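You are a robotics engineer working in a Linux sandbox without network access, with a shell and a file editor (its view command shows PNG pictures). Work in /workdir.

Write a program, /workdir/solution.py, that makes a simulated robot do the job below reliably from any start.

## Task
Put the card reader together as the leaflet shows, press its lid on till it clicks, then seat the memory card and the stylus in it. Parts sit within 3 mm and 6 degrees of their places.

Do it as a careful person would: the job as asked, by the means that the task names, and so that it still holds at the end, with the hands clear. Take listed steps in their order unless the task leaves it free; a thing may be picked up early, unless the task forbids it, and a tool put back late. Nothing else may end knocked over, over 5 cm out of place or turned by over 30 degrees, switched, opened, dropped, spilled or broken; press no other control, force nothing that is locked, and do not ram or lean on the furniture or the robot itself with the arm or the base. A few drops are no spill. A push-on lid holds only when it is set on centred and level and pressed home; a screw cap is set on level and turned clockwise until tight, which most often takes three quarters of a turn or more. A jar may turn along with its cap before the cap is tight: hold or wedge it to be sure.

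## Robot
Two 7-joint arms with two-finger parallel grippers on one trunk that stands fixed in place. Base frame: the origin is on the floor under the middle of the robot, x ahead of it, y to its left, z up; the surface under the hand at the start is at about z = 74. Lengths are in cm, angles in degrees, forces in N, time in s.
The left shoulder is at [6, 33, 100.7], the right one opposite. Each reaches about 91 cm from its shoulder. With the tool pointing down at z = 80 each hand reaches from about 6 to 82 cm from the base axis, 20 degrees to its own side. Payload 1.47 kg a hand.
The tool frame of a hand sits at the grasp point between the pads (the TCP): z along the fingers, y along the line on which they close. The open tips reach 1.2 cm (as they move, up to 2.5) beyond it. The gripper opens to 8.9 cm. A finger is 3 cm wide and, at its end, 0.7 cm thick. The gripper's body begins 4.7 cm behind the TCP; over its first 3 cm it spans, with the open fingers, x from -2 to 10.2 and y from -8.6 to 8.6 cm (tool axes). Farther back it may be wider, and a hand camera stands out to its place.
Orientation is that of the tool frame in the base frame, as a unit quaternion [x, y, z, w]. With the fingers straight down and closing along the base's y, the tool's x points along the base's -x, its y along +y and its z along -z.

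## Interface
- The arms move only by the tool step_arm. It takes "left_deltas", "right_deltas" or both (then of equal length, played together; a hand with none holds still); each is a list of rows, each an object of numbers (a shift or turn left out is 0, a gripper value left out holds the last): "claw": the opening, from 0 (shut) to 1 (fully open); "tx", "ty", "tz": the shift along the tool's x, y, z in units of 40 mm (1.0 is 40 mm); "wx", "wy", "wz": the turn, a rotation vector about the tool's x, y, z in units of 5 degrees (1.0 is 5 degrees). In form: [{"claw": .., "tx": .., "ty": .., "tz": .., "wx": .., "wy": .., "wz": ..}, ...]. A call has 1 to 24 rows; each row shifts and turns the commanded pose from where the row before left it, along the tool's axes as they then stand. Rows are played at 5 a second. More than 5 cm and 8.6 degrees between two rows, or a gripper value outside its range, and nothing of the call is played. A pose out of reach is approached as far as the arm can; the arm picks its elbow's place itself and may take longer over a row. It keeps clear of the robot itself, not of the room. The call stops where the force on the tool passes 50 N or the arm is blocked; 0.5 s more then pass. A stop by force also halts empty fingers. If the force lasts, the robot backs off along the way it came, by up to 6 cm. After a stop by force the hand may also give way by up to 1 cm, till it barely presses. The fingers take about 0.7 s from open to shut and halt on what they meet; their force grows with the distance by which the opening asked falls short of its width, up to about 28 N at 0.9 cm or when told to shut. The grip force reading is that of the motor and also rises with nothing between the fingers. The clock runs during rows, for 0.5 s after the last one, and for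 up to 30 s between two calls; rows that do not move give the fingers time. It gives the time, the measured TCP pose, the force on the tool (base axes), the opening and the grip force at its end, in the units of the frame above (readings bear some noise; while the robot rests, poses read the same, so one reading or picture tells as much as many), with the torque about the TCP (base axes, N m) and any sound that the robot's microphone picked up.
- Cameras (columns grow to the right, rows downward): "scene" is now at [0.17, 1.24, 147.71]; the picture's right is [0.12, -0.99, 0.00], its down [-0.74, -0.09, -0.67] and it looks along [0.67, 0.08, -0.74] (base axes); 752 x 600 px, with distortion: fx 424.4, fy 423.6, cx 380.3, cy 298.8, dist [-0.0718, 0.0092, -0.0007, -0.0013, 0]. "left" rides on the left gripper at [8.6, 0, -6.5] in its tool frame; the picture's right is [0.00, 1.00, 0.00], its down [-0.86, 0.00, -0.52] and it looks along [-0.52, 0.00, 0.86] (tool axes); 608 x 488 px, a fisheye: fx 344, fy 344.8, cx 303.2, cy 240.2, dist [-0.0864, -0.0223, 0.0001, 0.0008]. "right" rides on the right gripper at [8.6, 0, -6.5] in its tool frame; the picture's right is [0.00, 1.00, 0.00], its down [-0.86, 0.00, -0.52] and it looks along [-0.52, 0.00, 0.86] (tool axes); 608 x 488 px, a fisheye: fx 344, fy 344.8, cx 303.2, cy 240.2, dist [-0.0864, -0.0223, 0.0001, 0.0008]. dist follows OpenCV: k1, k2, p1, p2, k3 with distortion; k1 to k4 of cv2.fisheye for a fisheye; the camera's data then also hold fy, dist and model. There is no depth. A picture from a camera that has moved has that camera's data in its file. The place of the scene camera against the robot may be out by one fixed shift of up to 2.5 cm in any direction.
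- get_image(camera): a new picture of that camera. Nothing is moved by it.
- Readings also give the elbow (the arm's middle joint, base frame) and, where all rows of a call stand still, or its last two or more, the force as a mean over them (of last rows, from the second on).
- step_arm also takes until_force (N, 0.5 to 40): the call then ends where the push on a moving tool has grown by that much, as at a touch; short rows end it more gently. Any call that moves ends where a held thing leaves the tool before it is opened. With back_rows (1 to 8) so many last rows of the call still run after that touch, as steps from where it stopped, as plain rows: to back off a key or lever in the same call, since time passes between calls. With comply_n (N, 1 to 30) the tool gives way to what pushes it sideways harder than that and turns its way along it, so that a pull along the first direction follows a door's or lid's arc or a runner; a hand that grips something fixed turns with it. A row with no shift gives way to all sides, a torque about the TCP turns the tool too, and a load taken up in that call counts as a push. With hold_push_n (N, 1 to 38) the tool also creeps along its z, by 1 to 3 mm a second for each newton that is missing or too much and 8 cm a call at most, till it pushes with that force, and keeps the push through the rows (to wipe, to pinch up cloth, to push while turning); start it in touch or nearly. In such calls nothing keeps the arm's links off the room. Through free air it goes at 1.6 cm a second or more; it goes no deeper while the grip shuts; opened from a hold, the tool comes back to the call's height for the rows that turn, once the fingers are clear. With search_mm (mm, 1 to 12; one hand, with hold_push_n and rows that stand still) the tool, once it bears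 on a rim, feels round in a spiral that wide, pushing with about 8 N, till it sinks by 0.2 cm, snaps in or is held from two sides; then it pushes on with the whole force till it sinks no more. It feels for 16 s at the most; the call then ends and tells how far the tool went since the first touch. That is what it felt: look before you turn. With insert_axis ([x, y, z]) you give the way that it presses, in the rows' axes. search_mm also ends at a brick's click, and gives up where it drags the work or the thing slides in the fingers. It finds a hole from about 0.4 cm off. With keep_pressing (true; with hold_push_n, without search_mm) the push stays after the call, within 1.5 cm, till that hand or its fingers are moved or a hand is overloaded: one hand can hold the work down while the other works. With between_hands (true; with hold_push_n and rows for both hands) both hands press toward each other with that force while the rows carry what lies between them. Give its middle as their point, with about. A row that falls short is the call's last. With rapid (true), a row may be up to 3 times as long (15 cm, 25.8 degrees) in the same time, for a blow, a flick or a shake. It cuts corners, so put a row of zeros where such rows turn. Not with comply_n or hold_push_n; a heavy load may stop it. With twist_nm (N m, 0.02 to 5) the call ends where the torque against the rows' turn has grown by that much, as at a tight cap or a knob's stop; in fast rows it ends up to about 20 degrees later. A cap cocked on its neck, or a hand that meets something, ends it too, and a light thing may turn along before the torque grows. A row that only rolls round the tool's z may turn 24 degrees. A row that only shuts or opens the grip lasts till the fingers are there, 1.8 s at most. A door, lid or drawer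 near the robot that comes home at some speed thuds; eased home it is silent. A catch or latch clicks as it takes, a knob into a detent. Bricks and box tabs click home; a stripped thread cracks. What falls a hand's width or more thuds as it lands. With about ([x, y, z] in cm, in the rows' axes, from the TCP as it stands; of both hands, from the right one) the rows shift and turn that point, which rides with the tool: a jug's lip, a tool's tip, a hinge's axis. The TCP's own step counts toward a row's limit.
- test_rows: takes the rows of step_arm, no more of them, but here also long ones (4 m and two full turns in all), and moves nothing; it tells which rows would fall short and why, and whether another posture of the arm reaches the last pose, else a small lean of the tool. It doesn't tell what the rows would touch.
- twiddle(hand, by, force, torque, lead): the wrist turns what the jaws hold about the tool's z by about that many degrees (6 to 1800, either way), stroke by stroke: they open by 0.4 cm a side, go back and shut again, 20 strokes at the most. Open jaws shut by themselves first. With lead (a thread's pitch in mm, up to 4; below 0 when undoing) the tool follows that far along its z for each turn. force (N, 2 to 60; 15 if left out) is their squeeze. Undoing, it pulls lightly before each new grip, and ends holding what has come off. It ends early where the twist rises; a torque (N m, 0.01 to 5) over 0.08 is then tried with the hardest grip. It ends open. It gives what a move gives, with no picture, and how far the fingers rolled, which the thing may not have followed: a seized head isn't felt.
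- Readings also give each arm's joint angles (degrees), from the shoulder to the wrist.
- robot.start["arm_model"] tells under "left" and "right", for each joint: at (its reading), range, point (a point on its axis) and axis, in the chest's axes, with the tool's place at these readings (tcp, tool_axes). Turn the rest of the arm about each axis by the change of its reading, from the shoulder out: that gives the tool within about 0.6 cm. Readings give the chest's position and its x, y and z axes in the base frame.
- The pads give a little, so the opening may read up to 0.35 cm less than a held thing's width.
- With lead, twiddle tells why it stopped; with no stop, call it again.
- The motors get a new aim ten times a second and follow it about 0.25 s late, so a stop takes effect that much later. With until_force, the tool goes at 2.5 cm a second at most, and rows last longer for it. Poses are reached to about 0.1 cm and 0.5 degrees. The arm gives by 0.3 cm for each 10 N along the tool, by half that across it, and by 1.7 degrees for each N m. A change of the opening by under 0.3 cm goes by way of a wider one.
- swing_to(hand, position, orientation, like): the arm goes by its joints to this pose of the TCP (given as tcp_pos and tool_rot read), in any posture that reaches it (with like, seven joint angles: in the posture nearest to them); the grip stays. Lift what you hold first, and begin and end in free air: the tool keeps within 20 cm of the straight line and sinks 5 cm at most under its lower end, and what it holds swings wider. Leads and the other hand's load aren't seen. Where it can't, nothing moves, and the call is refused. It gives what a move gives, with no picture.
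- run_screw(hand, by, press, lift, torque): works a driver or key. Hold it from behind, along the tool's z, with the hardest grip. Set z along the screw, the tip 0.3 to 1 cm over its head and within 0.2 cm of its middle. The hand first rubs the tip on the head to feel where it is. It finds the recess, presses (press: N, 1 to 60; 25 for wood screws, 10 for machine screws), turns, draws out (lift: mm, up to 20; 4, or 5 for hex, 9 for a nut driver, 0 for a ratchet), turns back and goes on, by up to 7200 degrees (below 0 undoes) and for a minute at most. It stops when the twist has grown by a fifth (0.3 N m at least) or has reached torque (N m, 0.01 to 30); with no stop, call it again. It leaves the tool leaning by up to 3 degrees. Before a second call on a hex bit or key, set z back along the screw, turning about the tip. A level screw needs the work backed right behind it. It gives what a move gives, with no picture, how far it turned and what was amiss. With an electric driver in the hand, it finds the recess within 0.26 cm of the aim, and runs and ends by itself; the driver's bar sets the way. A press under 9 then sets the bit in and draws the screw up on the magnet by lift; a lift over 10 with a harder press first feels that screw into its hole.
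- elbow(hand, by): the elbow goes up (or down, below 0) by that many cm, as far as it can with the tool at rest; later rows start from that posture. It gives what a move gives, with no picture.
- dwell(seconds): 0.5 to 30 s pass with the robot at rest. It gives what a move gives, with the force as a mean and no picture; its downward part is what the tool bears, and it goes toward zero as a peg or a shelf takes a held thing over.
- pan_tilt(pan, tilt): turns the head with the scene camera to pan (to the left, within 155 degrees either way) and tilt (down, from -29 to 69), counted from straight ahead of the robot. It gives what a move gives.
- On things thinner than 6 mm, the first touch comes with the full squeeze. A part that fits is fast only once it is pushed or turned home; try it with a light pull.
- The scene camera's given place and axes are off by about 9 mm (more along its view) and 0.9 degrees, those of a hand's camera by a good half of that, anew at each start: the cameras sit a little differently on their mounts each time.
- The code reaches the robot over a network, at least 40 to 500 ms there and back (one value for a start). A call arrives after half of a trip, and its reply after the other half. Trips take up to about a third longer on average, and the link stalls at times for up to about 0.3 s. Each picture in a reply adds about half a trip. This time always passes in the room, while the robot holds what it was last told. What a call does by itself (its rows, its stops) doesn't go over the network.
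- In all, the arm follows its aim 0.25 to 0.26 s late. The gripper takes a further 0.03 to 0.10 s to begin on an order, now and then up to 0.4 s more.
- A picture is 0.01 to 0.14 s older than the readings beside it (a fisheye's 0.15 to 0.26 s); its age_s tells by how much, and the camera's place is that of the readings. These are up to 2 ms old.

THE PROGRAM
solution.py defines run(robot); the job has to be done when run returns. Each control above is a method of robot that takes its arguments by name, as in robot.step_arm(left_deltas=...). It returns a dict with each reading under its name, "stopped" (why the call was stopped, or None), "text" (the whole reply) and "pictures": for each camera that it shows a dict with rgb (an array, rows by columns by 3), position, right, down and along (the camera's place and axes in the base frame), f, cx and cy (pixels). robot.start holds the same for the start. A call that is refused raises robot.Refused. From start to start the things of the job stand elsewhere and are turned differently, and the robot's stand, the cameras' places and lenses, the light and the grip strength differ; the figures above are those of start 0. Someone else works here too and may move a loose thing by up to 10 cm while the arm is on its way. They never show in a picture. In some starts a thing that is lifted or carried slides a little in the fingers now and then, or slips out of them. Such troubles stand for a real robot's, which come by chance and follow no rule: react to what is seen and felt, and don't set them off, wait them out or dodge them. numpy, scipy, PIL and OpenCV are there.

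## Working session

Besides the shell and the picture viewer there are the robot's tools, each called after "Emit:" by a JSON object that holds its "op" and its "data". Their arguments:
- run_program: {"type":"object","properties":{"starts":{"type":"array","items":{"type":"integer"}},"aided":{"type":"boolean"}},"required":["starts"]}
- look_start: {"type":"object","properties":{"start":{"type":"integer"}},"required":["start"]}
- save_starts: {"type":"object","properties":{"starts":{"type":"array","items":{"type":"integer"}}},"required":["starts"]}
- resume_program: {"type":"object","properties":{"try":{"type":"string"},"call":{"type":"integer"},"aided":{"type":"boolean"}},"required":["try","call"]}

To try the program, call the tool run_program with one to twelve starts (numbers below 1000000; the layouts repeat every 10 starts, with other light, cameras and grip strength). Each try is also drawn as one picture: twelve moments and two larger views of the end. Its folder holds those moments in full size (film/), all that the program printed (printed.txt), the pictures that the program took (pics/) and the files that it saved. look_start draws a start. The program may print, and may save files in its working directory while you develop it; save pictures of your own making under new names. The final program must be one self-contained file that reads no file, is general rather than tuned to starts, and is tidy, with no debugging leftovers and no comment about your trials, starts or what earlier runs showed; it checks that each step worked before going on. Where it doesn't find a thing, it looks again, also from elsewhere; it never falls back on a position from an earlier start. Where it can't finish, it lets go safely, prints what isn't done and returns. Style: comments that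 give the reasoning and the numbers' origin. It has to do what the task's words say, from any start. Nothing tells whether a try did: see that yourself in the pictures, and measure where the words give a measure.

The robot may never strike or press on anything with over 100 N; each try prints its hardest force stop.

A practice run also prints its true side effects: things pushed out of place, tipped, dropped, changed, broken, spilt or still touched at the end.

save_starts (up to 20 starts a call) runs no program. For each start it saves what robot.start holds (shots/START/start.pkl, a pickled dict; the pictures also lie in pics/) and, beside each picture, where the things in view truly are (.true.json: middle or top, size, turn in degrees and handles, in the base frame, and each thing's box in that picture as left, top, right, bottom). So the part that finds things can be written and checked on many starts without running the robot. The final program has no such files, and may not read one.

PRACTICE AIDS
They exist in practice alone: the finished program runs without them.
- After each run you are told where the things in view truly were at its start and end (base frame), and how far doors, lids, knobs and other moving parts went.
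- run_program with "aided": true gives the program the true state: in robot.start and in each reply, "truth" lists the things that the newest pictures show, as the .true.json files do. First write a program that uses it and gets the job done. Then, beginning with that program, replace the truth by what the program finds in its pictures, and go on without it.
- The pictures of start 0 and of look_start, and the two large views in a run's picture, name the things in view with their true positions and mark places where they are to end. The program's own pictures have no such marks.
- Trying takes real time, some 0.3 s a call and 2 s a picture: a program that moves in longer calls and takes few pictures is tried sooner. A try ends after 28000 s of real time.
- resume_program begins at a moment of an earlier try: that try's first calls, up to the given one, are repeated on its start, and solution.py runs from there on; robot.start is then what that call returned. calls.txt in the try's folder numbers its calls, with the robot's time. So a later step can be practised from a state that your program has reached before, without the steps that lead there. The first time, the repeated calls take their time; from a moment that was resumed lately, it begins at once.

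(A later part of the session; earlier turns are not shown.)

```bash
cd /workdir; cat src/40_arm.py src/50_grasps.py
```

```text
# ---------------------------------------------------------------------------
# Room for the hand, and the reach of the arm
# ---------------------------------------------------------------------------
class Relief:
    """The height of all that stands on the table, on a grid of 1 mm.

    It is also kept widened by 1.5, 4.5 and 10 mm: for the least room that a
    finger needs, for ample room, and for the coarser points on the hand's body.
    """
    CORNER, CELL, SIZE = np.array([10.0, -75.0]), 0.1, (1500, 1150)

    def __init__(self, things, without=()):
        layers = []
        for shape, p in scene_of(things, without):
            for solid in shape.solids:
                a, b = apply(p, solid.edges[:, 0]), apply(p, solid.edges[:, 1])
                points = np.vstack([a + share * (b - a) for share in np.linspace(0, 1, 25)])
                z = points[:, 2]
                levels = np.linspace(z.min(), z.max(), min(25, int(np.ptp(z) / 0.2) + 2))
                layers += [(top, cv2.convexHull(self.cells(points[z >= low])))
                           for low, top in zip(levels, levels[1:])]
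        self.bare = np.full(self.SIZE, TABLE, np.float32)
        for top, outline in sorted(layers, key=lambda layer: layer[0]):
            cv2.fillConvexPoly(self.bare, outline, top)
        self.tight, self.ample, self.wide = (
            cv2.dilate(self.bare, cv2.getStructuringElement(cv2.MORPH_ELLIPSE, (n, n)))
            for n in (3, 9, 21))

    def cells(self, points):
        cells = np.round((points[..., :2] - self.CORNER) / self.CELL).astype(np.int32)
        return np.clip(cells, 0, np.array(self.SIZE[::-1], np.int32) - 1)

    def room(self, heights, poses, points):
        """For each pose, how far the lowest of the points stays above what is under it."""
        least = np.zeros(len(poses))
        for i in range(0, len(poses), 500):
            some = poses[i:i + 500].astype(np.float32)
            world = points.astype(np.float32) @ some[:, :3, :3].transpose(0, 2, 1)
            world += some[:, None, :3, 3]
            cells = self.cells(world)
            least[i:i + 500] = (world[..., 2] - heights[cells[..., 1], cells[..., 0]]).min(1)
        return least


def posture(shoulder, poses):
    """Stretch (cm), wrist bend and wrist twist (degrees) and wrist height for tool poses.

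    From the arm's model: upper arm 29.8 cm, forearm 35.1 cm with its axis 12.7 degrees
    under it, and a wrist 24.7 cm behind the TCP and 7.6 cm beside the tool's axis. The
    elbow is taken to be straight above the line from shoulder to wrist.
    """
    x, z = poses[..., :3, 0], poses[..., :3, 2]
    behind = poses[..., :3, 3] - 24.7 * z - shoulder
    wrist = behind
    for _ in range(4):
        stretch = norm(wrist, -1)
        along = unit(wrist)
        under = unit(along * along[..., 2:] - UP)
        cosine = (stretch ** 2 + 35.1 ** 2 - 29.8 ** 2) / (2 * 35.1 * stretch)
        droop = (np.arccos(np.clip(cosine, -1, 1)) + np.radians(12.7))[..., None]
        forearm = along * np.cos(droop) + under * np.sin(droop)
        beside = unit(forearm - z * (forearm * z).sum(-1, keepdims=True))
        wrist = behind - 7.6 * beside
    bend = np.degrees(np.arccos(np.clip((forearm * z).sum(-1), -1, 1)))
    # A wrist above the tool's axis that has flipped over counts as bent the other way.
    bend *= np.where((np.cross(forearm, z) * np.cross(along, -UP)).sum(-1) < -0.1, -1, 1)
    twist = np.degrees(np.arctan2(-(np.cross(beside, x) * z).sum(-1), (beside * x).sum(-1)))
    return norm(wrist, -1), bend, twist, wrist[..., 2] + shoulder[2]


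def strain(shoulder, poses):
    """A cost for how near the arm is to its limits in these poses; beyond them it is infinite."""
    stretch, bend, twist, height = posture(shoulder, poses)
    # Straight, the arm spans 64.9 cm; the last joint stops at 175 degrees, and the arm's
    # own choice of elbow moves that by up to 20; at no bend the wrist locks.
    fine = (stretch < 64.0) & (np.abs(twist) < 158) & (bend > 20) & (bend < 150)
    fine &= (height > TABLE + 12) & (stretch > 25)
    cost = (np.maximum(stretch - 59, 0) / 5) ** 2 + (np.maximum(np.abs(twist) - 140, 0) / 25) ** 2
    return np.where(fine, cost + (np.maximum(45 - bend, 0) / 25) ** 2, np.inf)


def attitude(yaw, lean=(0, 0, 0)):
    """The tool turned by yaw about the vertical, then leant by a rotation vector."""
    return spin(lean) @ rz(yaw) @ DOWN


def yaw_and_lean(p):
    lean = least_turn(-UP, p[:3, 2])
    return heading(-lean.T @ p[:3, 0]), turn_vector(lean)


def between(a, b, share):
    turn = turn_vector(b[:3, :3] @ a[:3, :3].T)
    return pose(a[:3, 3] + share * (b[:3, 3] - a[:3, 3]), spin(share * turn) @ a[:3, :3])


def line(a, b, step, turn_step=7.0):
    """Poses from a to b, evenly spaced."""
    shift, turn = norm(b[:3, 3] - a[:3, 3]), norm(turn_vector(b[:3, :3] @ a[:3, :3].T))
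    count = max(1, int(np.ceil(max(shift / step, turn / turn_step))))
    return [between(a, b, share) for share in np.arange(1, count + 1) / count]


def leg(a, b, turn, pace, relief, points):
    """Poses from a to b: up, across and down, just high enough for the points to clear all by 1.5 cm."""
    (yaw0, lean0), (_, lean1) = yaw_and_lean(a), yaw_and_lean(b)
    start, shift = a[:3, 3], (b - a)[:3, 3]
    count = int(max(norm(shift) / pace, (abs(turn) + norm(lean1 - lean0)) / 7.5)) + 1
    fine = np.array([pose(start + s * shift, attitude(yaw0 + s * turn, lean0 + s * (lean1 - lean0)))
                     for s in np.linspace(0, 1, 5 * count + 1)])
    needed = fine[:, 2, 3] + 1.5 - relief.room(relief.wide, fine, points)
    path = fine[::5].copy()
    # A straight slope will do where it is clear all along; else the way is level.
    if (needed > fine[:, 2, 3]).any():
        path[:, 2, 3] = np.maximum(path[:, 2, 3], needed.max())
    return line(a, path[0], 2.5) + list(path[1:]) + line(path[-1], b, 1.5)


class Trouble(Exception):
    """A step went wrong in a way that calls for a new look and a new plan."""


class Arm:
    """One arm with its gripper and camera."""
    # With the second joint at 0, the first and third lie on one axis. There the arm can trade
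    # turns between them almost without moving, so that is where it waits.
    HOME_JOINTS = [-32, 0, 0, 116, 0, 64, -90]

    def __init__(self, robot, side):
        self.robot, self.side = robot, side
        self.sign = 1 if side == 'left' else -1
        self.home = pose([45.9, 57.9 * self.sign, 97.3], attitude(122 * self.sign))
        self.clicks = 0  # how many the microphone has picked up
        self.read(robot.start)
        self.aim = self.tcp.copy()  # rows add up on the commanded pose, which no reading gives
        axes = np.array(robot.start['chest axes'])
        self.shoulder = robot.start['chest position'] + robot.start['arm_model'][side]['point'][0] @ axes
        self.mount = Mount()
        given = View(robot.start['pictures'][side], self.mount).given
        self.camera_on_tool = pose((inverse(self.tcp) @ given)[:3, 3], ry(-31.05) @ rz(90))
        self.load = None  # the name of what it holds, and its pose in the tool's frame
        self.width = 0.0  # of what it holds, between the pads

    def read(self, reply):
        self.reply = reply
        self.tcp = pose(reply[f'{self.side}_tcp_pos'],
                        Rotation.from_quat(reply[f'{self.side}_tool_rot']).as_matrix())
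        self.opening = float(np.clip(reply[f'{self.side}_grip_width'], 0, FULL_OPENING))
        self.joints = reply[f'{self.side}_joint angles']
        self.twist = self.sign * self.joints[6]
        self.clicks += any(sound in reply.get('text', '') for sound in ('snap', 'click'))

    def play(self, poses, opening=None, **options):
        """Goes through the poses, one a row. Returns why it ended early or short, if it did."""
        length = norm(np.diff([p[:3] for p in [self.aim] + poses], axis=0) * [20, 20, 20, 1], (1, 2)).sum()
        for first in range(0, len(poses), 24):
            rows = []
            for p in poses[first:first + 24]:
                step = inverse(self.aim) @ p
                values = np.r_[step[:3, 3] / 4, turn_vector(step[:3, :3]) / 5]
                rows.append(dict(zip(('tx', 'ty', 'tz', 'wx', 'wy', 'wz'), values.tolist())))
                if opening is not None:
                    rows[-1]['claw'] = float(np.clip(opening / FULL_OPENING, 0, 1))
                self.aim = p
            self.read(self.robot.step_arm(**{f'{self.side}_deltas': rows}, **options))
            astray = (norm(self.tcp[:3, 3] - self.aim[:3, 3]) > 1.0
                      or norm(turn_vector(self.tcp[:3, :3].T @ self.aim[:3, :3])) > 4
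                      or 'out of reach' in self.reply['text'])
            if self.reply['stopped'] or astray or 'hold_push_n' in options:
                self.aim = self.tcp.copy()
                return self.reply['stopped'] or ('fell short' if astray else None)
        # By chance, long moves land up to 3 mm off and short ones about 0.6 mm. So it is
        # the short ones that tell a lasting gap between the commanded and the true pose.
        if 0.05 < length < 4.5:
            self.aim = between(self.aim, self.tcp, 0.6)
        return None

    def move(self, target, step=1.0, **options):
        return self.play(line(self.aim, target, step), **options)

    def grip(self, opening):
        self.play([self.aim] * 3, opening)

    def holds(self):
        """The pads give, so that a held thing's width may read up to 0.35 cm short."""
        return self.opening > max(self.width - 0.45, 0.05)

    def points(self, opening=None):
        """Points on the hand and on its load, while the fingers go to another opening."""
        widths = sorted([self.opening, self.opening if opening is None else opening])
        points = list(hand_points(*np.round(widths, 1)))
        if self.load:
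            points.append(apply(self.load[1], SHAPES[self.load[0]].points[::3]))
        return np.vstack(points)

    def raise_elbow(self):
        with contextlib.suppress(self.robot.Refused):  # it is on top already
            self.read(self.robot.elbow(hand=self.side, by=30))

    def unwind(self):
        """At home: takes back the turns that the shoulder gathers on its ways."""
        if abs(self.joints[2]) > 20 and not self.load:
            near = shifted(self.home, [0, -3 * self.sign, 0])  # a swing needs somewhere to go
            with contextlib.suppress(self.robot.Refused):  # then the old posture has to do
                self.read(self.robot.swing_to(
                    hand=self.side, position=near[:3, 3].tolist(), like=self.HOME_JOINTS,
                    orientation=Rotation.from_matrix(near[:3, :3]).as_quat().tolist()))
                self.aim = self.tcp.copy()

    def travel(self, target, relief, opening=None):
        """Goes to a pose. An elbow that has swung aside brings the shoulder to its stops."""
        for _ in range(3):
            stopped = self.play(self.way_to(target, relief, opening), opening)
            if stopped not in (None, 'fell short'):
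                break
            if stopped or abs(self.joints[2]) > 60 and target is not self.home:
                self.raise_elbow()
            if not stopped:
                return
        raise Trouble(f'the {self.side} arm did not arrive: {stopped}')

    def way_to(self, target, relief, opening):
        """Poses that lead to a target over all that stands in the way."""
        def swing(a, b):
            return heading(b - self.shoulder) - heading(a - self.shoulder)

        def toll(way):
            way = np.array(way)
            return way[:, 2, 3].max() + 100 * (posture(self.shoulder, way)[0] > 64.4).mean()

        start, end, points = self.aim[:3, 3], target[:3, 3], self.points(opening)
        (yaw0, lean0), (yaw1, lean1) = yaw_and_lean(self.aim), yaw_and_lean(target)
        pace = 3.0 if self.load else 4.2
        # Turn the way round that keeps the last joint off its stop.
        turn = posture(self.shoulder, target)[2] - self.twist + swing(start, end)
        turn += wrap(yaw1 - yaw0 - turn)
        way = leg(self.aim, target, turn, pace, relief, points)
        if toll(way) > max(start[2], end[2]) + 8:
            # The camera would swing over something tall: draw back, and turn where there is room.
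            near = np.array([46, (start[1] + end[1]) / 2, TABLE + 12])
            first, last = swing(start, near), swing(near, end)
            stops = [self.aim, pose(near, attitude(yaw0 + first, lean0)),
                     pose(near, attitude(yaw1 - last, lean1)), target]
            detour = [p for a, b, by in zip(stops, stops[1:], (first, turn - first - last, last))
                      for p in leg(a, b, by, pace, relief, points)]
            way = min(way, detour, key=toll)
        return way + [target] * 2  # two rows more, to come to rest

    def look(self):
        """A picture from the hand's camera, with the fingers marked as hiding part of it."""
        view = View(self.robot.get_image(camera=self.side)['pictures'][self.side], self.mount)
        view.tool = view.given @ inverse(self.camera_on_tool)
        opening = round(self.opening, 2)
        view.hand = [(finger_shape(opening), view.tool), (knuckle_shape(opening), view.tool)]
        return view


def calibrate(views):
    """Finds how a hand's camera really sits, from its open fingers in these views."""
    # In the lightest pixels of all the pictures, only the fingers stay dark.
    view, mount = copy.copy(views[0]), views[0].mount
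    view.show(np.max([v.image for v in views], 0))
    fingers, view.hand = Guess(*view.hand[0], [0.001] * 6), view.hand[1:]
    axes = view.camera[:3, :3]
    shifts = np.vstack([grid(1.6, 1.6, 0.16) + z * UP for z in np.arange(-2.8, 2.9, 0.2)])
    found = best_pose([view], fingers.shape, [fingers.pose], shifts @ axes.T, gap=4)[1]
    mount.error = mount.error @ pose((fingers.pose - found)[:3, 3] @ axes)
    # The fingers' model is rougher than the fit takes it to be, by about a factor of three.
    mount.certainty = fit([fingers], [view], (8, 4, 2, 2), mounts=[mount])[6:, 6:] / 9


def recalibrate(views, things):
    """Refines the cameras' seats and the things together: all pictures must agree on them."""
    guesses = {}
    for name in things.keys() - {'leaflet'}:
        flat = laid_flat(name, things[name])
        guesses[name] = (Guess(SHAPES[name], things[name], [1, 1, 1, 5, 5, 5]) if flat is None
                         else Guess(SHAPES[name], flat, FLAT))
    fit(list(guesses.values()), views, (4, 2, 1.5), scene_of(things, guesses),
        {view.mount: None for view in views}, 200)
    things.update({name: guess.pose for name, guess in guesses.items()})


# ---------------------------------------------------------------------------
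# Grasps, and plans that lead from where a part lies to where it belongs
# ---------------------------------------------------------------------------
# Pairs of faces to hold a part by: their middle, the axis across them, the width between
# them, their half sizes, and by how many degrees the fingers may come off the part's top.
ACROSS = {'x': rz(90), 'y': np.eye(3), 'z': rx(90)}
FACES = {
    'shell': [((0, 0, 0.8), 'y', 5.0, (2.0, 0.4), 45)],
    'board': [((-0.2, 1.2, 0.95), 'y', 0.78, (1.5, 0.63), 45),
              ((-0.2, 1.2, 0.95), 'x', 3.0, (0.39, 0.63), 45)],
    'battery': [((0, 0, 0.9), 'y', 2.8, (1.2, 0.9), 180), ((0, 0, 0.9), 'x', 2.4, (1.4, 0.9), 180),
                ((0, 0, 0.9), 'z', 1.8, (1.2, 1.4), 180)],
    'sleeve': [((0, 0, 1.4), 'y', 1.1, (0, 1.4), 180), ((0, 0, 1.4), 'z', 2.8, (0.35, 0.5), 0)],
    'button': [((0, 0, 1.05), 'y', 1.28, (0, 1.05), 180), ((0, 0, 1.1), 'z', 2.2, (0.35, 0.45), 0)],
    'pipe': [((0, 0, 1.2), 'y', 0.98, (0, 1.1), 180), ((0, 0, 1.2), 'z', 2.4, (0.3, 0.35), 0)],
    'lid': [((0, 0, 1.6), 'y', 5.6, (2.0, 0.8), 45)],
    'card': [((0, 0, 1.6), 'y', 0.21, (1.2, 1.6), 60), ((0, 0, 1.6), 'x', 2.4, (0.1, 1.6), 105)],
    'stylus': [((0, 0, 6.18), 'y', 2.05, (1.12, 0.72), 120), ((0, 0, 6.18), 'x', 2.75, (0.75, 0.72), 120),
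               ((0, 0, 4.42), 'y', 1.37, (0.6, 0.6), 105), ((0, 0, 4.42), 'x', 1.37, (0.6, 0.6), 105),
               ((0, 0, 3.45), 'z', 6.9, (0.2, 0.2), 180)],
}
DEPTHS = np.r_[0.28, 0.36, np.arange(0.5, 2.4, 0.18)]  # of the finger tips past a face's near edge
GAP = 0.35  # between each pad and the part before the fingers close
PINCH = 6.0  # the cost of a pinch, which is for when no other grasp will do


class Grasps:
    """The ways to hold a part: the tool's pose in the part's frame, the width and a cost."""

    def __init__(self, name):
        shape = SHAPES[name]
        found = []
        for middle, axis, width, (a, b), slant in FACES[name]:
            frame = pose(middle, ACROSS[axis])
            face = np.unique(np.stack(np.meshgrid(np.linspace(-a, a, 21), [0.0], np.linspace(-b, b, 21)),
                                      -1).reshape(-1, 3), axis=0)
            beside = apply(inverse(frame), np.vstack([shape.points, shape.corners]))
            beside = beside[np.abs(beside[:, 1]) > width / 2 + 0.04]
            tip = tip_depth(width)
            for angle in range(-slant, min(slant + 1, 180), 15):
                rot = ry(angle) @ DOWN
                flat, rest = face @ rot, beside @ rot
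                for aside, depth in itertools.product(np.arange(-5, 6) * 0.4, DEPTHS):
                    at = np.array([aside, 0, flat[:, 2].min() + depth - tip])
                    cost = self.cost(flat - at, rest - at, width)
                    if name in ROUND:  # the other hand's camera must see some of it under the fingers
                        cost += 1.2 * max(1.3 - (flat[:, 2].max() - at[2] - tip), 0) * (axis == 'y')
                    if np.isfinite(cost):
                        found += [(frame @ pose(rot @ at, rot @ rz(flip)), width, cost + 0.1 * abs(aside))
                                  for flip in ((0,) if name in ROUND and axis == 'y' else (0, 180))]
        if name == 'card':
            found += [(tool, 2.4, PINCH) for tool in self.pinches()]
        self.poses, self.widths, self.costs = (np.array(column) for column in zip(*found))

    @staticmethod
    def pinches():
        """Ways to take a card that lies flat: by its edges, with a corner of each finger tip."""
        for side, flip, (angle, at) in itertools.product(
                (1, -1), (0, 180), ((90, 1.6), (70, 1.6), (110, 1.6), (45, 2.8), (35, 2.8), (25, 2.8))):
            rot = ACROSS['x'] @ ry(side * angle) @ DOWN @ rz(flip)
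            corner = [-1.52 * np.sign(np.round(side * rot[1, 0], 3)), 0, tip_depth(2.4)]
            # Planned 1.3 mm over what the card lies on; the rest of the way is felt.
            yield pose([0, 0.025 * side, at] - rot @ corner, rot)

    @staticmethod
    def cost(face, rest, width):
        """A grasp is the better, the deeper and longer the face lies between the pads."""
        tip, h = tip_depth(width), width / 2 + GAP
        x, y, z = np.abs(rest[:, 0]), np.abs(rest[:, 1]), rest[:, 2]
        if ((x < 1.62) & (y < h + 0.84) & (z < tip + 0.2)
                | (x < 0.85) & (y < h + 1.52) & (z < tip - 0.86) | (x < 2) & (z < tip - 3.6)).any():
            return np.inf
        inside = np.minimum(PAD - np.abs(face[:, 0]), tip - face[:, 2])
        if inside.max() < 0.2:
            return np.inf
        span = norm(np.ptp(face[inside > 0.05], axis=0))
        return 0.8 / min(inside.max(), 1.2) + 1.0 / np.clip(span, 0.1, 2.0)


grasps_of = functools.lru_cache(None)(Grasps)


def hand_costs(arms, tools, width, relief, watched):
    """For each arm and tool pose, a cost of holding something this wide there.

    watched: the other hand is to look on from its own side.
    """
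    tilt = np.degrees(np.arccos(np.clip(-tools[:, 2, 2], -1, 1)))
    roll = np.degrees(np.arcsin(np.clip(np.abs(tools[:, 2, 1]), 0, 1)))
    # The finger tips' lowest corner is a quick first test against the table.
    lowest = tools[:, 2, 3] + tip_depth(width) * tools[:, 2, 2] - 1.52 * np.abs(tools[:, 2, 0])
    costs = np.full((len(arms), len(tools)), np.inf)
    some = np.flatnonzero((tilt < 68) & (roll < 30) & (lowest > TABLE + 0.08))
    tools = tools[some]
    cost = np.array([strain(arm.shoulder, tools) for arm in arms])
    cost += (tilt[some] / 40) ** 2 + (roll[some] / 20) ** 2
    tips, links, body = hand_points(width, width + 2 * GAP)
    if watched:
        # It looks best along the line on which these fingers close.
        cost += 0.7 * tools[:, 0, 1] ** 2
        sideways = body[::3] @ tools[:, 1, :3].T
        for row, arm in zip(cost, arms):
            row[(arm.sign * sideways).min(0, initial=0) < -8] = np.inf
    for heights, points, need, price in ((relief.wide, body, 0.8, np.inf),
                                         (relief.tight, tips, 0.08, np.inf),
                                         (relief.ample, links, 0.3, np.inf),
                                         (relief.ample, tips, 0.25, 0.6)):
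        left = np.flatnonzero(np.isfinite(cost).any(0))
        cost[:, left[relief.room(heights, tools[left], points) < need]] += price
    costs[:, some] = cost
    return costs


def grasp_costs(name, p, arms, relief, watched=False):
    """For each arm and grasp: the least cost of holding a part that lies at p, and the tool's pose."""
    grasps, turns = grasps_of(name), p @ np.array(SYMMETRIES[name])
    if name in REVERSIBLE and abs(p[2, 2]) < 0.7:
        turns = np.vstack([turns, end_over_end(name, turns)])
    tools = (turns[:, None] @ grasps.poses).reshape(-1, 4, 4)
    widths = np.tile(grasps.widths, len(turns))
    costs = np.zeros((len(arms), len(tools)))
    for width in np.unique(widths):
        costs[:, widths == width] = hand_costs(arms, tools[widths == width], width, relief, watched)
    costs = costs.reshape(len(arms), len(turns), -1)
    tools = tools.reshape(len(turns), -1, 4, 4)
    return costs.min(1), tools[costs.argmin(1), np.arange(tools.shape[1])]


class Move:
    """One pick and set-down: the arm, the grasp and its width, the part's first and last pose."""

    def __init__(self, name, arms, here, there, more=0.0, final=False):
        grasps = grasps_of(name)
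        total = here[0] + there[0] + grasps.costs
        k, g = np.unravel_index(total.argmin(), total.shape)
        self.cost = total[k, g] + 2.0 + more  # each move is one more chance to drop the part
        self.arm, self.width, self.final = arms[k], grasps.widths[g], final
        self.grasp, self.pinch = grasps.poses[g], grasps.costs[g] == PINCH
        self.start, self.goal = (end[1][k, g] @ inverse(self.grasp) for end in (here, there))


def rests_at(name, spot):
    """The ways in which a part can be put down at a spot on the table."""
    return [resting(name, rz(yaw) @ rest, spot) for rest in RESTS[name] for yaw in range(0, 360, 30)
            if yaw == 0 or name not in ROUND or abs(rest[2, 2]) < 0.5]


def plan(name, p, goals, spot, arms, relief, direct=True):
    """The first move of the cheapest way from p to one of the (pose, added cost) goals, or None.

    Where no one grasp serves at both ends, or no direct way is wanted, the way leads
    through one or two rests on the table at the free spot.
    """
    here = grasp_costs(name, p, arms, relief)
    ends = [(grasp_costs(name, goal, arms, relief, name != 'shell'), more) for goal, more in goals]

    def cheapest(moves):
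        return min(moves, key=lambda move: move.cost)

    def finish(start):
        return cheapest(Move(name, arms, start, end, more, True) for end, more in ends)

    moves = [finish(here)] if direct else []
    if not moves or moves[0].cost > 8:
        rests = [grasp_costs(name, rest, arms, relief) for rest in rests_at(name, spot)]
        to_go = [finish(rest).cost for rest in rests]
        to_go = [min([cost] + [Move(name, arms, rest, other, more).cost
                               for other, more in zip(rests, to_go) if more < cost - 2])
                 for rest, cost in zip(rests, to_go)]
        # A part that is only in the way may go to a rest with no known way on.
        moves += [Move(name, arms, here, rest, more if direct else min(more, 30))
                  for rest, more in zip(rests, to_go)]
    return cheapest(moves) if np.isfinite(cheapest(moves).cost) else None
```

```bash
cd /workdir; cat src/60_cell.py dev/debug.py
```

```text
# ---------------------------------------------------------------------------
# Keeping track of the things on the table
# ---------------------------------------------------------------------------
# In the leaflet's order: the part that takes each one up, its place there, and how far
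# above that place it first meets something.
SEATS = {
    'board': ('shell', (-1.4, 0, 0.7), 0.6),
    'battery': ('shell', (2.9, -0.8, 0.3), 0.58),
    'sleeve': ('shell', (*SLEEVE_AT, 0.3), 0.58),
    'button': ('board', (-1.3, -0.8, 0.55), 0.56),
    'pipe': ('board', (0.8, -0.9, 0.16), 0.64),
    'lid': ('shell', (0, 0, 0.6), 0.65),
    'card': ('lid', (*CARD_AT, 0.4), 2.0),
    'stylus': ('lid', (*SLEEVE_AT, -0.3), 2.8),
}
STEPS = ('shell',) + tuple(SEATS)
# Things that are easy to tell come first; what they cover is not searched for the rest.
SEARCH_ORDER = HOLDERS + ('lid', 'battery', 'board', 'button', 'pipe', 'card', 'sleeve', 'stylus',
                          'shell')
SEEN = 0.42  # a right fit finds 0.5 to 0.9 of its edges, a fit to something else under 0.4
# Table points for the two hands to look at; a picture from 24 cm covers about 40 by 30 cm.
SURVEY = [(48, 32), (48, 8), (72, 10), (72, 34), (48, -28), (50, -6), (74, -6), (74, -28)]
CLOSER_SURVEY = [(36, 20), (60, 22), (60, 46), (82, 22), (84, 4), (36, -16), (62, -16), (60, -42),
                 (84, -18)]


def nearest_alike(name, p, like):
    """Of the poses that look the same as p, the one that is turned least against another."""
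    if name in REVERSIBLE and p[:3, 2] @ like[:3, 2] < 0:
        p = end_over_end(name, p)
    if name in ROUND:
        return pose(p[:3, 3], least_turn(like[:3, 2], p[:3, 2]) @ like[:3, :3])
    return max((p @ turn for turn in SYMMETRIES[name]),
               key=lambda q: np.trace(q[:3, :3].T @ like[:3, :3]))


class Cell:
    """The two arms and what is known of the table."""

    def __init__(self, robot):
        self.robot = robot
        self.arms = [Arm(robot, 'left'), Arm(robot, 'right')]
        self.things = {}  # the pose of each thing, as last seen
        self.lost = set(SEARCH_ORDER)  # things whose pose is unknown or no longer to be trusted
        self.seated = []  # the parts of the reader so far
        self.vain_searches = 0

    def other(self, arm):
        return self.arms[1 - self.arms.index(arm)]

    def standing(self, *without):
        """The things that are not in a hand."""
        held = tuple(arm.load[0] for arm in self.arms if arm.load)
        return {name: p for name, p in self.things.items() if name not in without + held}

    def relief(self, *without):
        return Relief(self.standing(*without))

    def park(self, arm):
        """Out to the side and up, clear of the other arm and of the scene camera's view."""
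        if norm(arm.aim[:3, 3] - arm.home[:3, 3]) > 4:
            arm.travel(arm.home, self.relief())
            arm.unwind()

    def look_at(self, point, distance=24):
        """A picture of a table point, by the nearer empty hand and as much from above as may be."""
        point = np.array([point[0], point[1], TABLE])
        arm = min((arm for arm in self.arms if not arm.load), key=lambda a: -a.sign * point[1])
        self.park(self.other(arm))
        outward = unit(np.cross(point - arm.shoulder, UP))
        tools, costs = [], []
        for yaw, slope in itertools.product(range(0, 360, 30), range(0, 61, 10)):
            ray = spin(slope * outward) @ -UP
            rot = least_turn(attitude(yaw) @ FREE_SIGHT, ray) @ attitude(yaw)
            tools.append(pose(point - distance * ray - rot @ arm.camera_on_tool[:3, 3], rot))
            costs.append((slope / 20) ** 2 + abs(wrap(yaw - yaw_and_lean(arm.aim)[0])) / 200)
        tools, relief = np.array(tools), self.relief()
        costs += strain(arm.shoulder, tools)
        costs[relief.room(relief.wide, tools, arm.points(FULL_OPENING) * 1.1) < 3] = np.inf
        if not np.isfinite(costs.min()):
            return []
        arm.travel(tools[costs.argmin()], relief, FULL_OPENING)
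        return [arm.look()]

    def survey(self):
        """The first look round: the leaflet to keep clear of, the cameras' seats, then all parts."""
        for arm in self.arms:
            self.park(arm)
        leaflet = find_leaflet(View(self.robot.get_image(camera='scene')['pictures']['scene'], Mount()))
        if leaflet is not None:
            self.things['leaflet'] = leaflet
        views = [view for point in SURVEY for view in self.look_at(point)]
        for arm in self.arms:
            calibrate([view for view in views if view.mount is arm.mount])
        if leaflet is not None:
            self.things['leaflet'] = refine_leaflet(leaflet, views)
        self.review(views)
        recalibrate(views, self.things)
        if self.lost & set(STEPS):
            views += [view for point in CLOSER_SURVEY for view in self.look_at(point, 20)]
        self.review(views)

    def search(self, name):
        """Looks for a thing round the place where it was last seen, then all over the table."""
        rounds = [(SURVEY, 24), (CLOSER_SURVEY, 20)]
        if name in self.things:
            x, y = centre_of(name, self.things[name])[:2]
            rounds.insert(0, ([(x - 2, y + 6), (x + 2, y - 6)], 20))
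        views = []
        for points, distance in rounds:
            views += [view for point in points for view in self.look_at(point, distance)]
            self.review(views)
            if name not in self.lost:
                return
        self.vain_searches += 1
        raise Trouble(f'the {name} is nowhere to be seen')

    def review(self, views):
        """Checks the known parts against new pictures, and looks in them for the lost things."""
        if self.seated:
            self.follow_reader(views)
        for name in STEPS:
            if name in self.standing() and name not in self.lost:
                self.check(name, views)
        for name in SEARCH_ORDER:
            if name in self.lost and name not in self.seated:
                guess = find(name, views, self.standing(*self.lost))
                if guess:
                    self.things[name] = guess.pose
                    self.lost.discard(name)

    def check(self, name, views):
        """Measures a part again, if it is in sight, and notes whether it has left its place."""
        covered = name in STEPS[:STEPS.index('lid')] and name in self.seated and self.lid_is_on()
        near = sharpest(views, centre_of(name, self.things[name]), self.things, name, 2)
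        if covered or not near or name == self.landmark() or name == 'shell' and self.seated:
            return
        guess = measure(name, self.things[name], near, self.standing())
        if guess.in_sight < 30:
            return
        if guess.agreement > SEEN:
            self.things[name] = guess.pose
        elif guess.agreement < 0.3:
            self.lost.add(name)
        if name in self.seated and (name in self.lost or not self.in_seat(name, slack=2)):
            self.seated.remove(name)

    def lid_is_on(self):
        return 'lid' in self.standing(*self.lost) and max(self.misfit('lid')[:2]) < 1.5

    def landmark(self):
        """The part by which the reader is best told."""
        return next((name for name in ('lid', 'board', 'shell') if name in self.seated), None)

    def move_reader(self, name, p):
        """Takes all of the reader along to a new pose of one of its parts, flat on the table."""
        was = self.things[name]
        turn = rz(heading(p[:3, 0]) - heading(was[:3, 0]))
        change = pose([*p[:2, 3], was[2, 3]], turn) @ pose(-was[:3, 3])
        for part in self.seated:
            self.things[part] = change @ self.things[part]

    def follow_reader(self, views):
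        """Finds the reader again, should it have been pushed."""
        name = self.landmark()
        near = sharpest(views, centre_of(name, self.things[name]), self.things, name, 2)
        guess = measure(name, self.things[name], near, self.standing()) if near else None
        if guess and guess.agreement < SEEN + 0.1 or name in self.lost:
            self.lost.add(name)
            guess = find(name, views, self.standing(*self.seated, *self.lost))
        if guess:
            self.move_reader(name, guess.pose)
            self.lost.discard(name)

    def seat(self, name):
        host, at, _ = SEATS[name]
        return pose(apply(self.things[host], at), rz(heading(self.things[host][:3, 0])))

    def misfit(self, name):
        """How far a part is from its seat: sideways and upward (cm), tilted and turned (degrees)."""
        p = self.things[name]
        off = inverse(nearest_alike(name, self.seat(name), p)) @ p
        shift = centre_of(name, off) - SHAPES[name].centre
        return norm(shift[:2]), shift[2], angle_between(off[:3, 2], UP), abs(heading(off[:3, 0]))

    def in_seat(self, name, slack=1):
        """Within two thirds of the task's 3 mm; parts lean in their play by nearly its 6 degrees."""
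        return (np.abs(self.misfit(name)) < slack * np.array([0.2, 0.2, 6, 4.5])).all()

    def free_spot(self, wish, room, *without):
        """The spot nearest to a wish, in easy reach of both hands, with that much room round it."""
        spots = grid(9, 24, 1.0) + [49, 0, TABLE]
        points = np.vstack([apply(p, shape.points[::5]) for shape, p in scene_of(self.standing(*without))])
        free = np.array([norm(points[:, :2] - spot[:2], 1).min() for spot in spots])
        return spots[np.argmin(norm(spots[:, :2] - wish[:2], 1) + 4 * np.maximum(room - free, 0))]


# ======================= development only =======================
import pickle, traceback, time
np.set_printoptions(precision=2, suppress=True, linewidth=170)
LOG, JOB, _print = [], [], print
OUT = open('notes.txt', 'w')
def note(*a):
    s = ' '.join(str(x) for x in a); LOG.append(('note', s)); OUT.write('[%d] %s\n' % (JOB[0].robot.n if JOB else 0, s)); OUT.flush()
def print(*a):
    _print(*a); note('!!', *a)
def pstr(p): return '%s y%.1f t%.1f' % (p[:3, 3], heading(p[:3, 0]), angle_between(p[:3, 2], UP))
def dstr(a, b):
    d = inverse(a) @ b
    return 'mm%s deg%s' % (np.round(10 * d[:3, 3], 1), np.round(turn_vector(d[:3, :3]), 1))
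class Tap:
    def __init__(s, robot): s.r = robot; s.start = robot.start; s.Refused = robot.Refused; s.n = 0; s.truth = {}
    def __getattr__(s, k):
        f = getattr(s.r, k)
        def call(**kw):
            r = f(**kw); s.n += 1
            for t in r.get('truth') or []: s.truth[t['name']] = t
            LOG.append(('call', s.n, k, {a: (b if not a.endswith('deltas') else len(b)) for a, b in kw.items()}, {a: b for a, b in r.items() if a != 'pictures'}))
            odd = [l for l in r['text'].split('\n') if ('out of reach' in l or not l.startswith(('time_s', 'left', 'right', 'chest', 'head pan', 'stopped', 'age_s'))) and l.strip()]
            if k in ('elbow', 'swing_to'): note('   ', k, kw['hand'], r[kw['hand'] + '_joint angles'])
            if odd and k != 'get_image': note('   TEXT', odd)
            opt = {a: b for a, b in kw.items() if a in ('until_force', 'hold_push_n', 'search_mm')}
            if r.get('stopped') or 'hold_push_n' in opt:
                side = 'left' if 'left_deltas' in kw else 'right'
                note('   stop', opt, np.array(r[side + '_tcp_pos']), 'F', r[side + '_wrist_force'], 'w', r[side + '_grip_width'], (r.get('stopped') or '').split(';')[0].replace('the force on the tool changed by as much as was asked', 'touch'))
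            return r
        return call
_look = Arm.look
def look(s):
    v = _look(s); v.n = s.robot.n; v.side = s.side
    pic = dict(rgb=cv2.imencode('.png', v.rgb)[1], given=v.given, tool=v.tool, error=v.mount.error, focal=v.focal, middle=v.middle, dist=v.dist, n=v.n, side=v.side,
               hand=[(float(np.abs(s.corners[:, 1]).max()), p) for s, p in v.hand[::2]])
    LOG.append(('view', pic, {k: p.copy() for k, p in JOB[0].things.items()}, s.load, list(JOB[0].seated), set(JOB[0].lost)))
    return v
Arm.look = look
def dump(): pickle.dump(LOG, open('log.pkl', 'wb'))
def watch(cls, name, before=None, after=None):
    f = getattr(cls, name)
    def g(s, *a, **k):
        if before: before(s, *a, **k)
        t = time.process_time(); r = f(s, *a, **k); s.dt = time.process_time() - t
        if after: after(s, r, *a, **k)
        return r
    setattr(cls, name, g)
def _things(s):
    for n, p in s.things.items(): note('   ', n, pstr(p), 'LOST' * (n in s.lost))
    note('   lost', s.lost, 'cpu %.0f' % s.dt)
watch(Job, 'survey', None, lambda s, r: (_things(s), note('mounts', *[np.r_[a.mount.error[:3, 3], turn_vector(a.mount.error[:3, :3])] for a in s.arms])))
watch(Job, 'advance', lambda s, n: note('== advance', n, 'lost', s.lost, 't %.0f' % s.arms[0].reply['time_s']))
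watch(Job, 'search', lambda s, n: note('search', n), lambda s, r, n: note('  found', pstr(s.things[n]), 'cpu %.0f' % s.dt))
watch(Job, 'plan', None, lambda s, r, n, direct=True: note('plan', n, None if r is None else (r.arm.side, 'w%.2f' % r.width, 'cost %.1f' % r.cost, 'final' * r.final, 'tilt %.0f->%.0f' % (angle_between((r.start @ r.grasp)[:3, 2], -UP), angle_between((r.goal @ r.grasp)[:3, 2], -UP)), 'goal ' + pstr(r.goal)), 'cpu %.0f' % s.dt))
watch(Job, 'pick', None, lambda s, r, n, m: note('picked', n, pstr(s.things[n]), 'w %.2f' % m.arm.opening, 'vs plan', dstr(inverse(m.grasp), m.arm.load[1])))
def _pre_sight(s, arm): s.was = (arm.load[1].copy(), s.things['shell'].copy())
watch(Job, 'sight', _pre_sight, lambda s, r, arm: note(' sight held', dstr(s.was[0], arm.load[1]), 'reader', dstr(s.was[1], s.things['shell']), 'home', (r @ s.target(arm))[:3, 3]))
watch(Job, 'insert', None, lambda s, r, arm, g: note(' inserted at', arm.tcp[:3, 3]))
watch(Job, 'set_down', None, lambda s, r, arm, g: note('set down; goal', pstr(g), 'lost', s.lost))
watch(Job, 'inspect', None, lambda s, r, n, arm: note('inspect', n, r, np.array(s.misfit(n)), 'lost', s.lost, 'seated', s.seated))
watch(Job, 'press_lid', None, lambda s, r, arm: note('pressed lid', arm.clicks))
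watch(Job, 'beside', None, lambda s, r, arm, home: note(' beside', (inverse(home) @ r)[:3, 3], 'cpu %.1f' % s.dt))
watch(Job, 'watch', None, lambda s, r, h, tool, pt, *more: note(' watcher', s.other(h).aim[:3, 3] - pt, 'tool y', tool[:3, 1], 'twist %.0f %.0f' % (h.twist, s.other(h).twist)))
watch(Job, 'unload', lambda s, arm: note('unload'))
_fit = fit
def fit(guesses, views, *a, **k):
    r = _fit(guesses, views, *a, **k)
    import sys
    who = sys._getframe(1).f_code.co_name
    if who in ('sight', 'inspect', 'inspect_lid', 'set_down'):
        names = {id(v): k for k, v in SHAPES.items()}
        note('  fit', who, ' '.join('%s %.2f/%d' % (names[id(g.shape)], g.agreement, g.in_sight) for g in guesses))
    return r
_init = Job.__init__
def _new(s, robot): JOB.append(s); _init(s, robot)
Job.__init__ = _new
_run = run
def run(robot):
    t = time.time()
    try: (globals().get('experiment') or _run)(Tap(robot))
    except Exception: print(traceback.format_exc())
    finally: _print('calls', JOB[0].robot.n, 'real %.0f' % (time.time() - t), 'cpu %.0f' % time.process_time()); dump()
```

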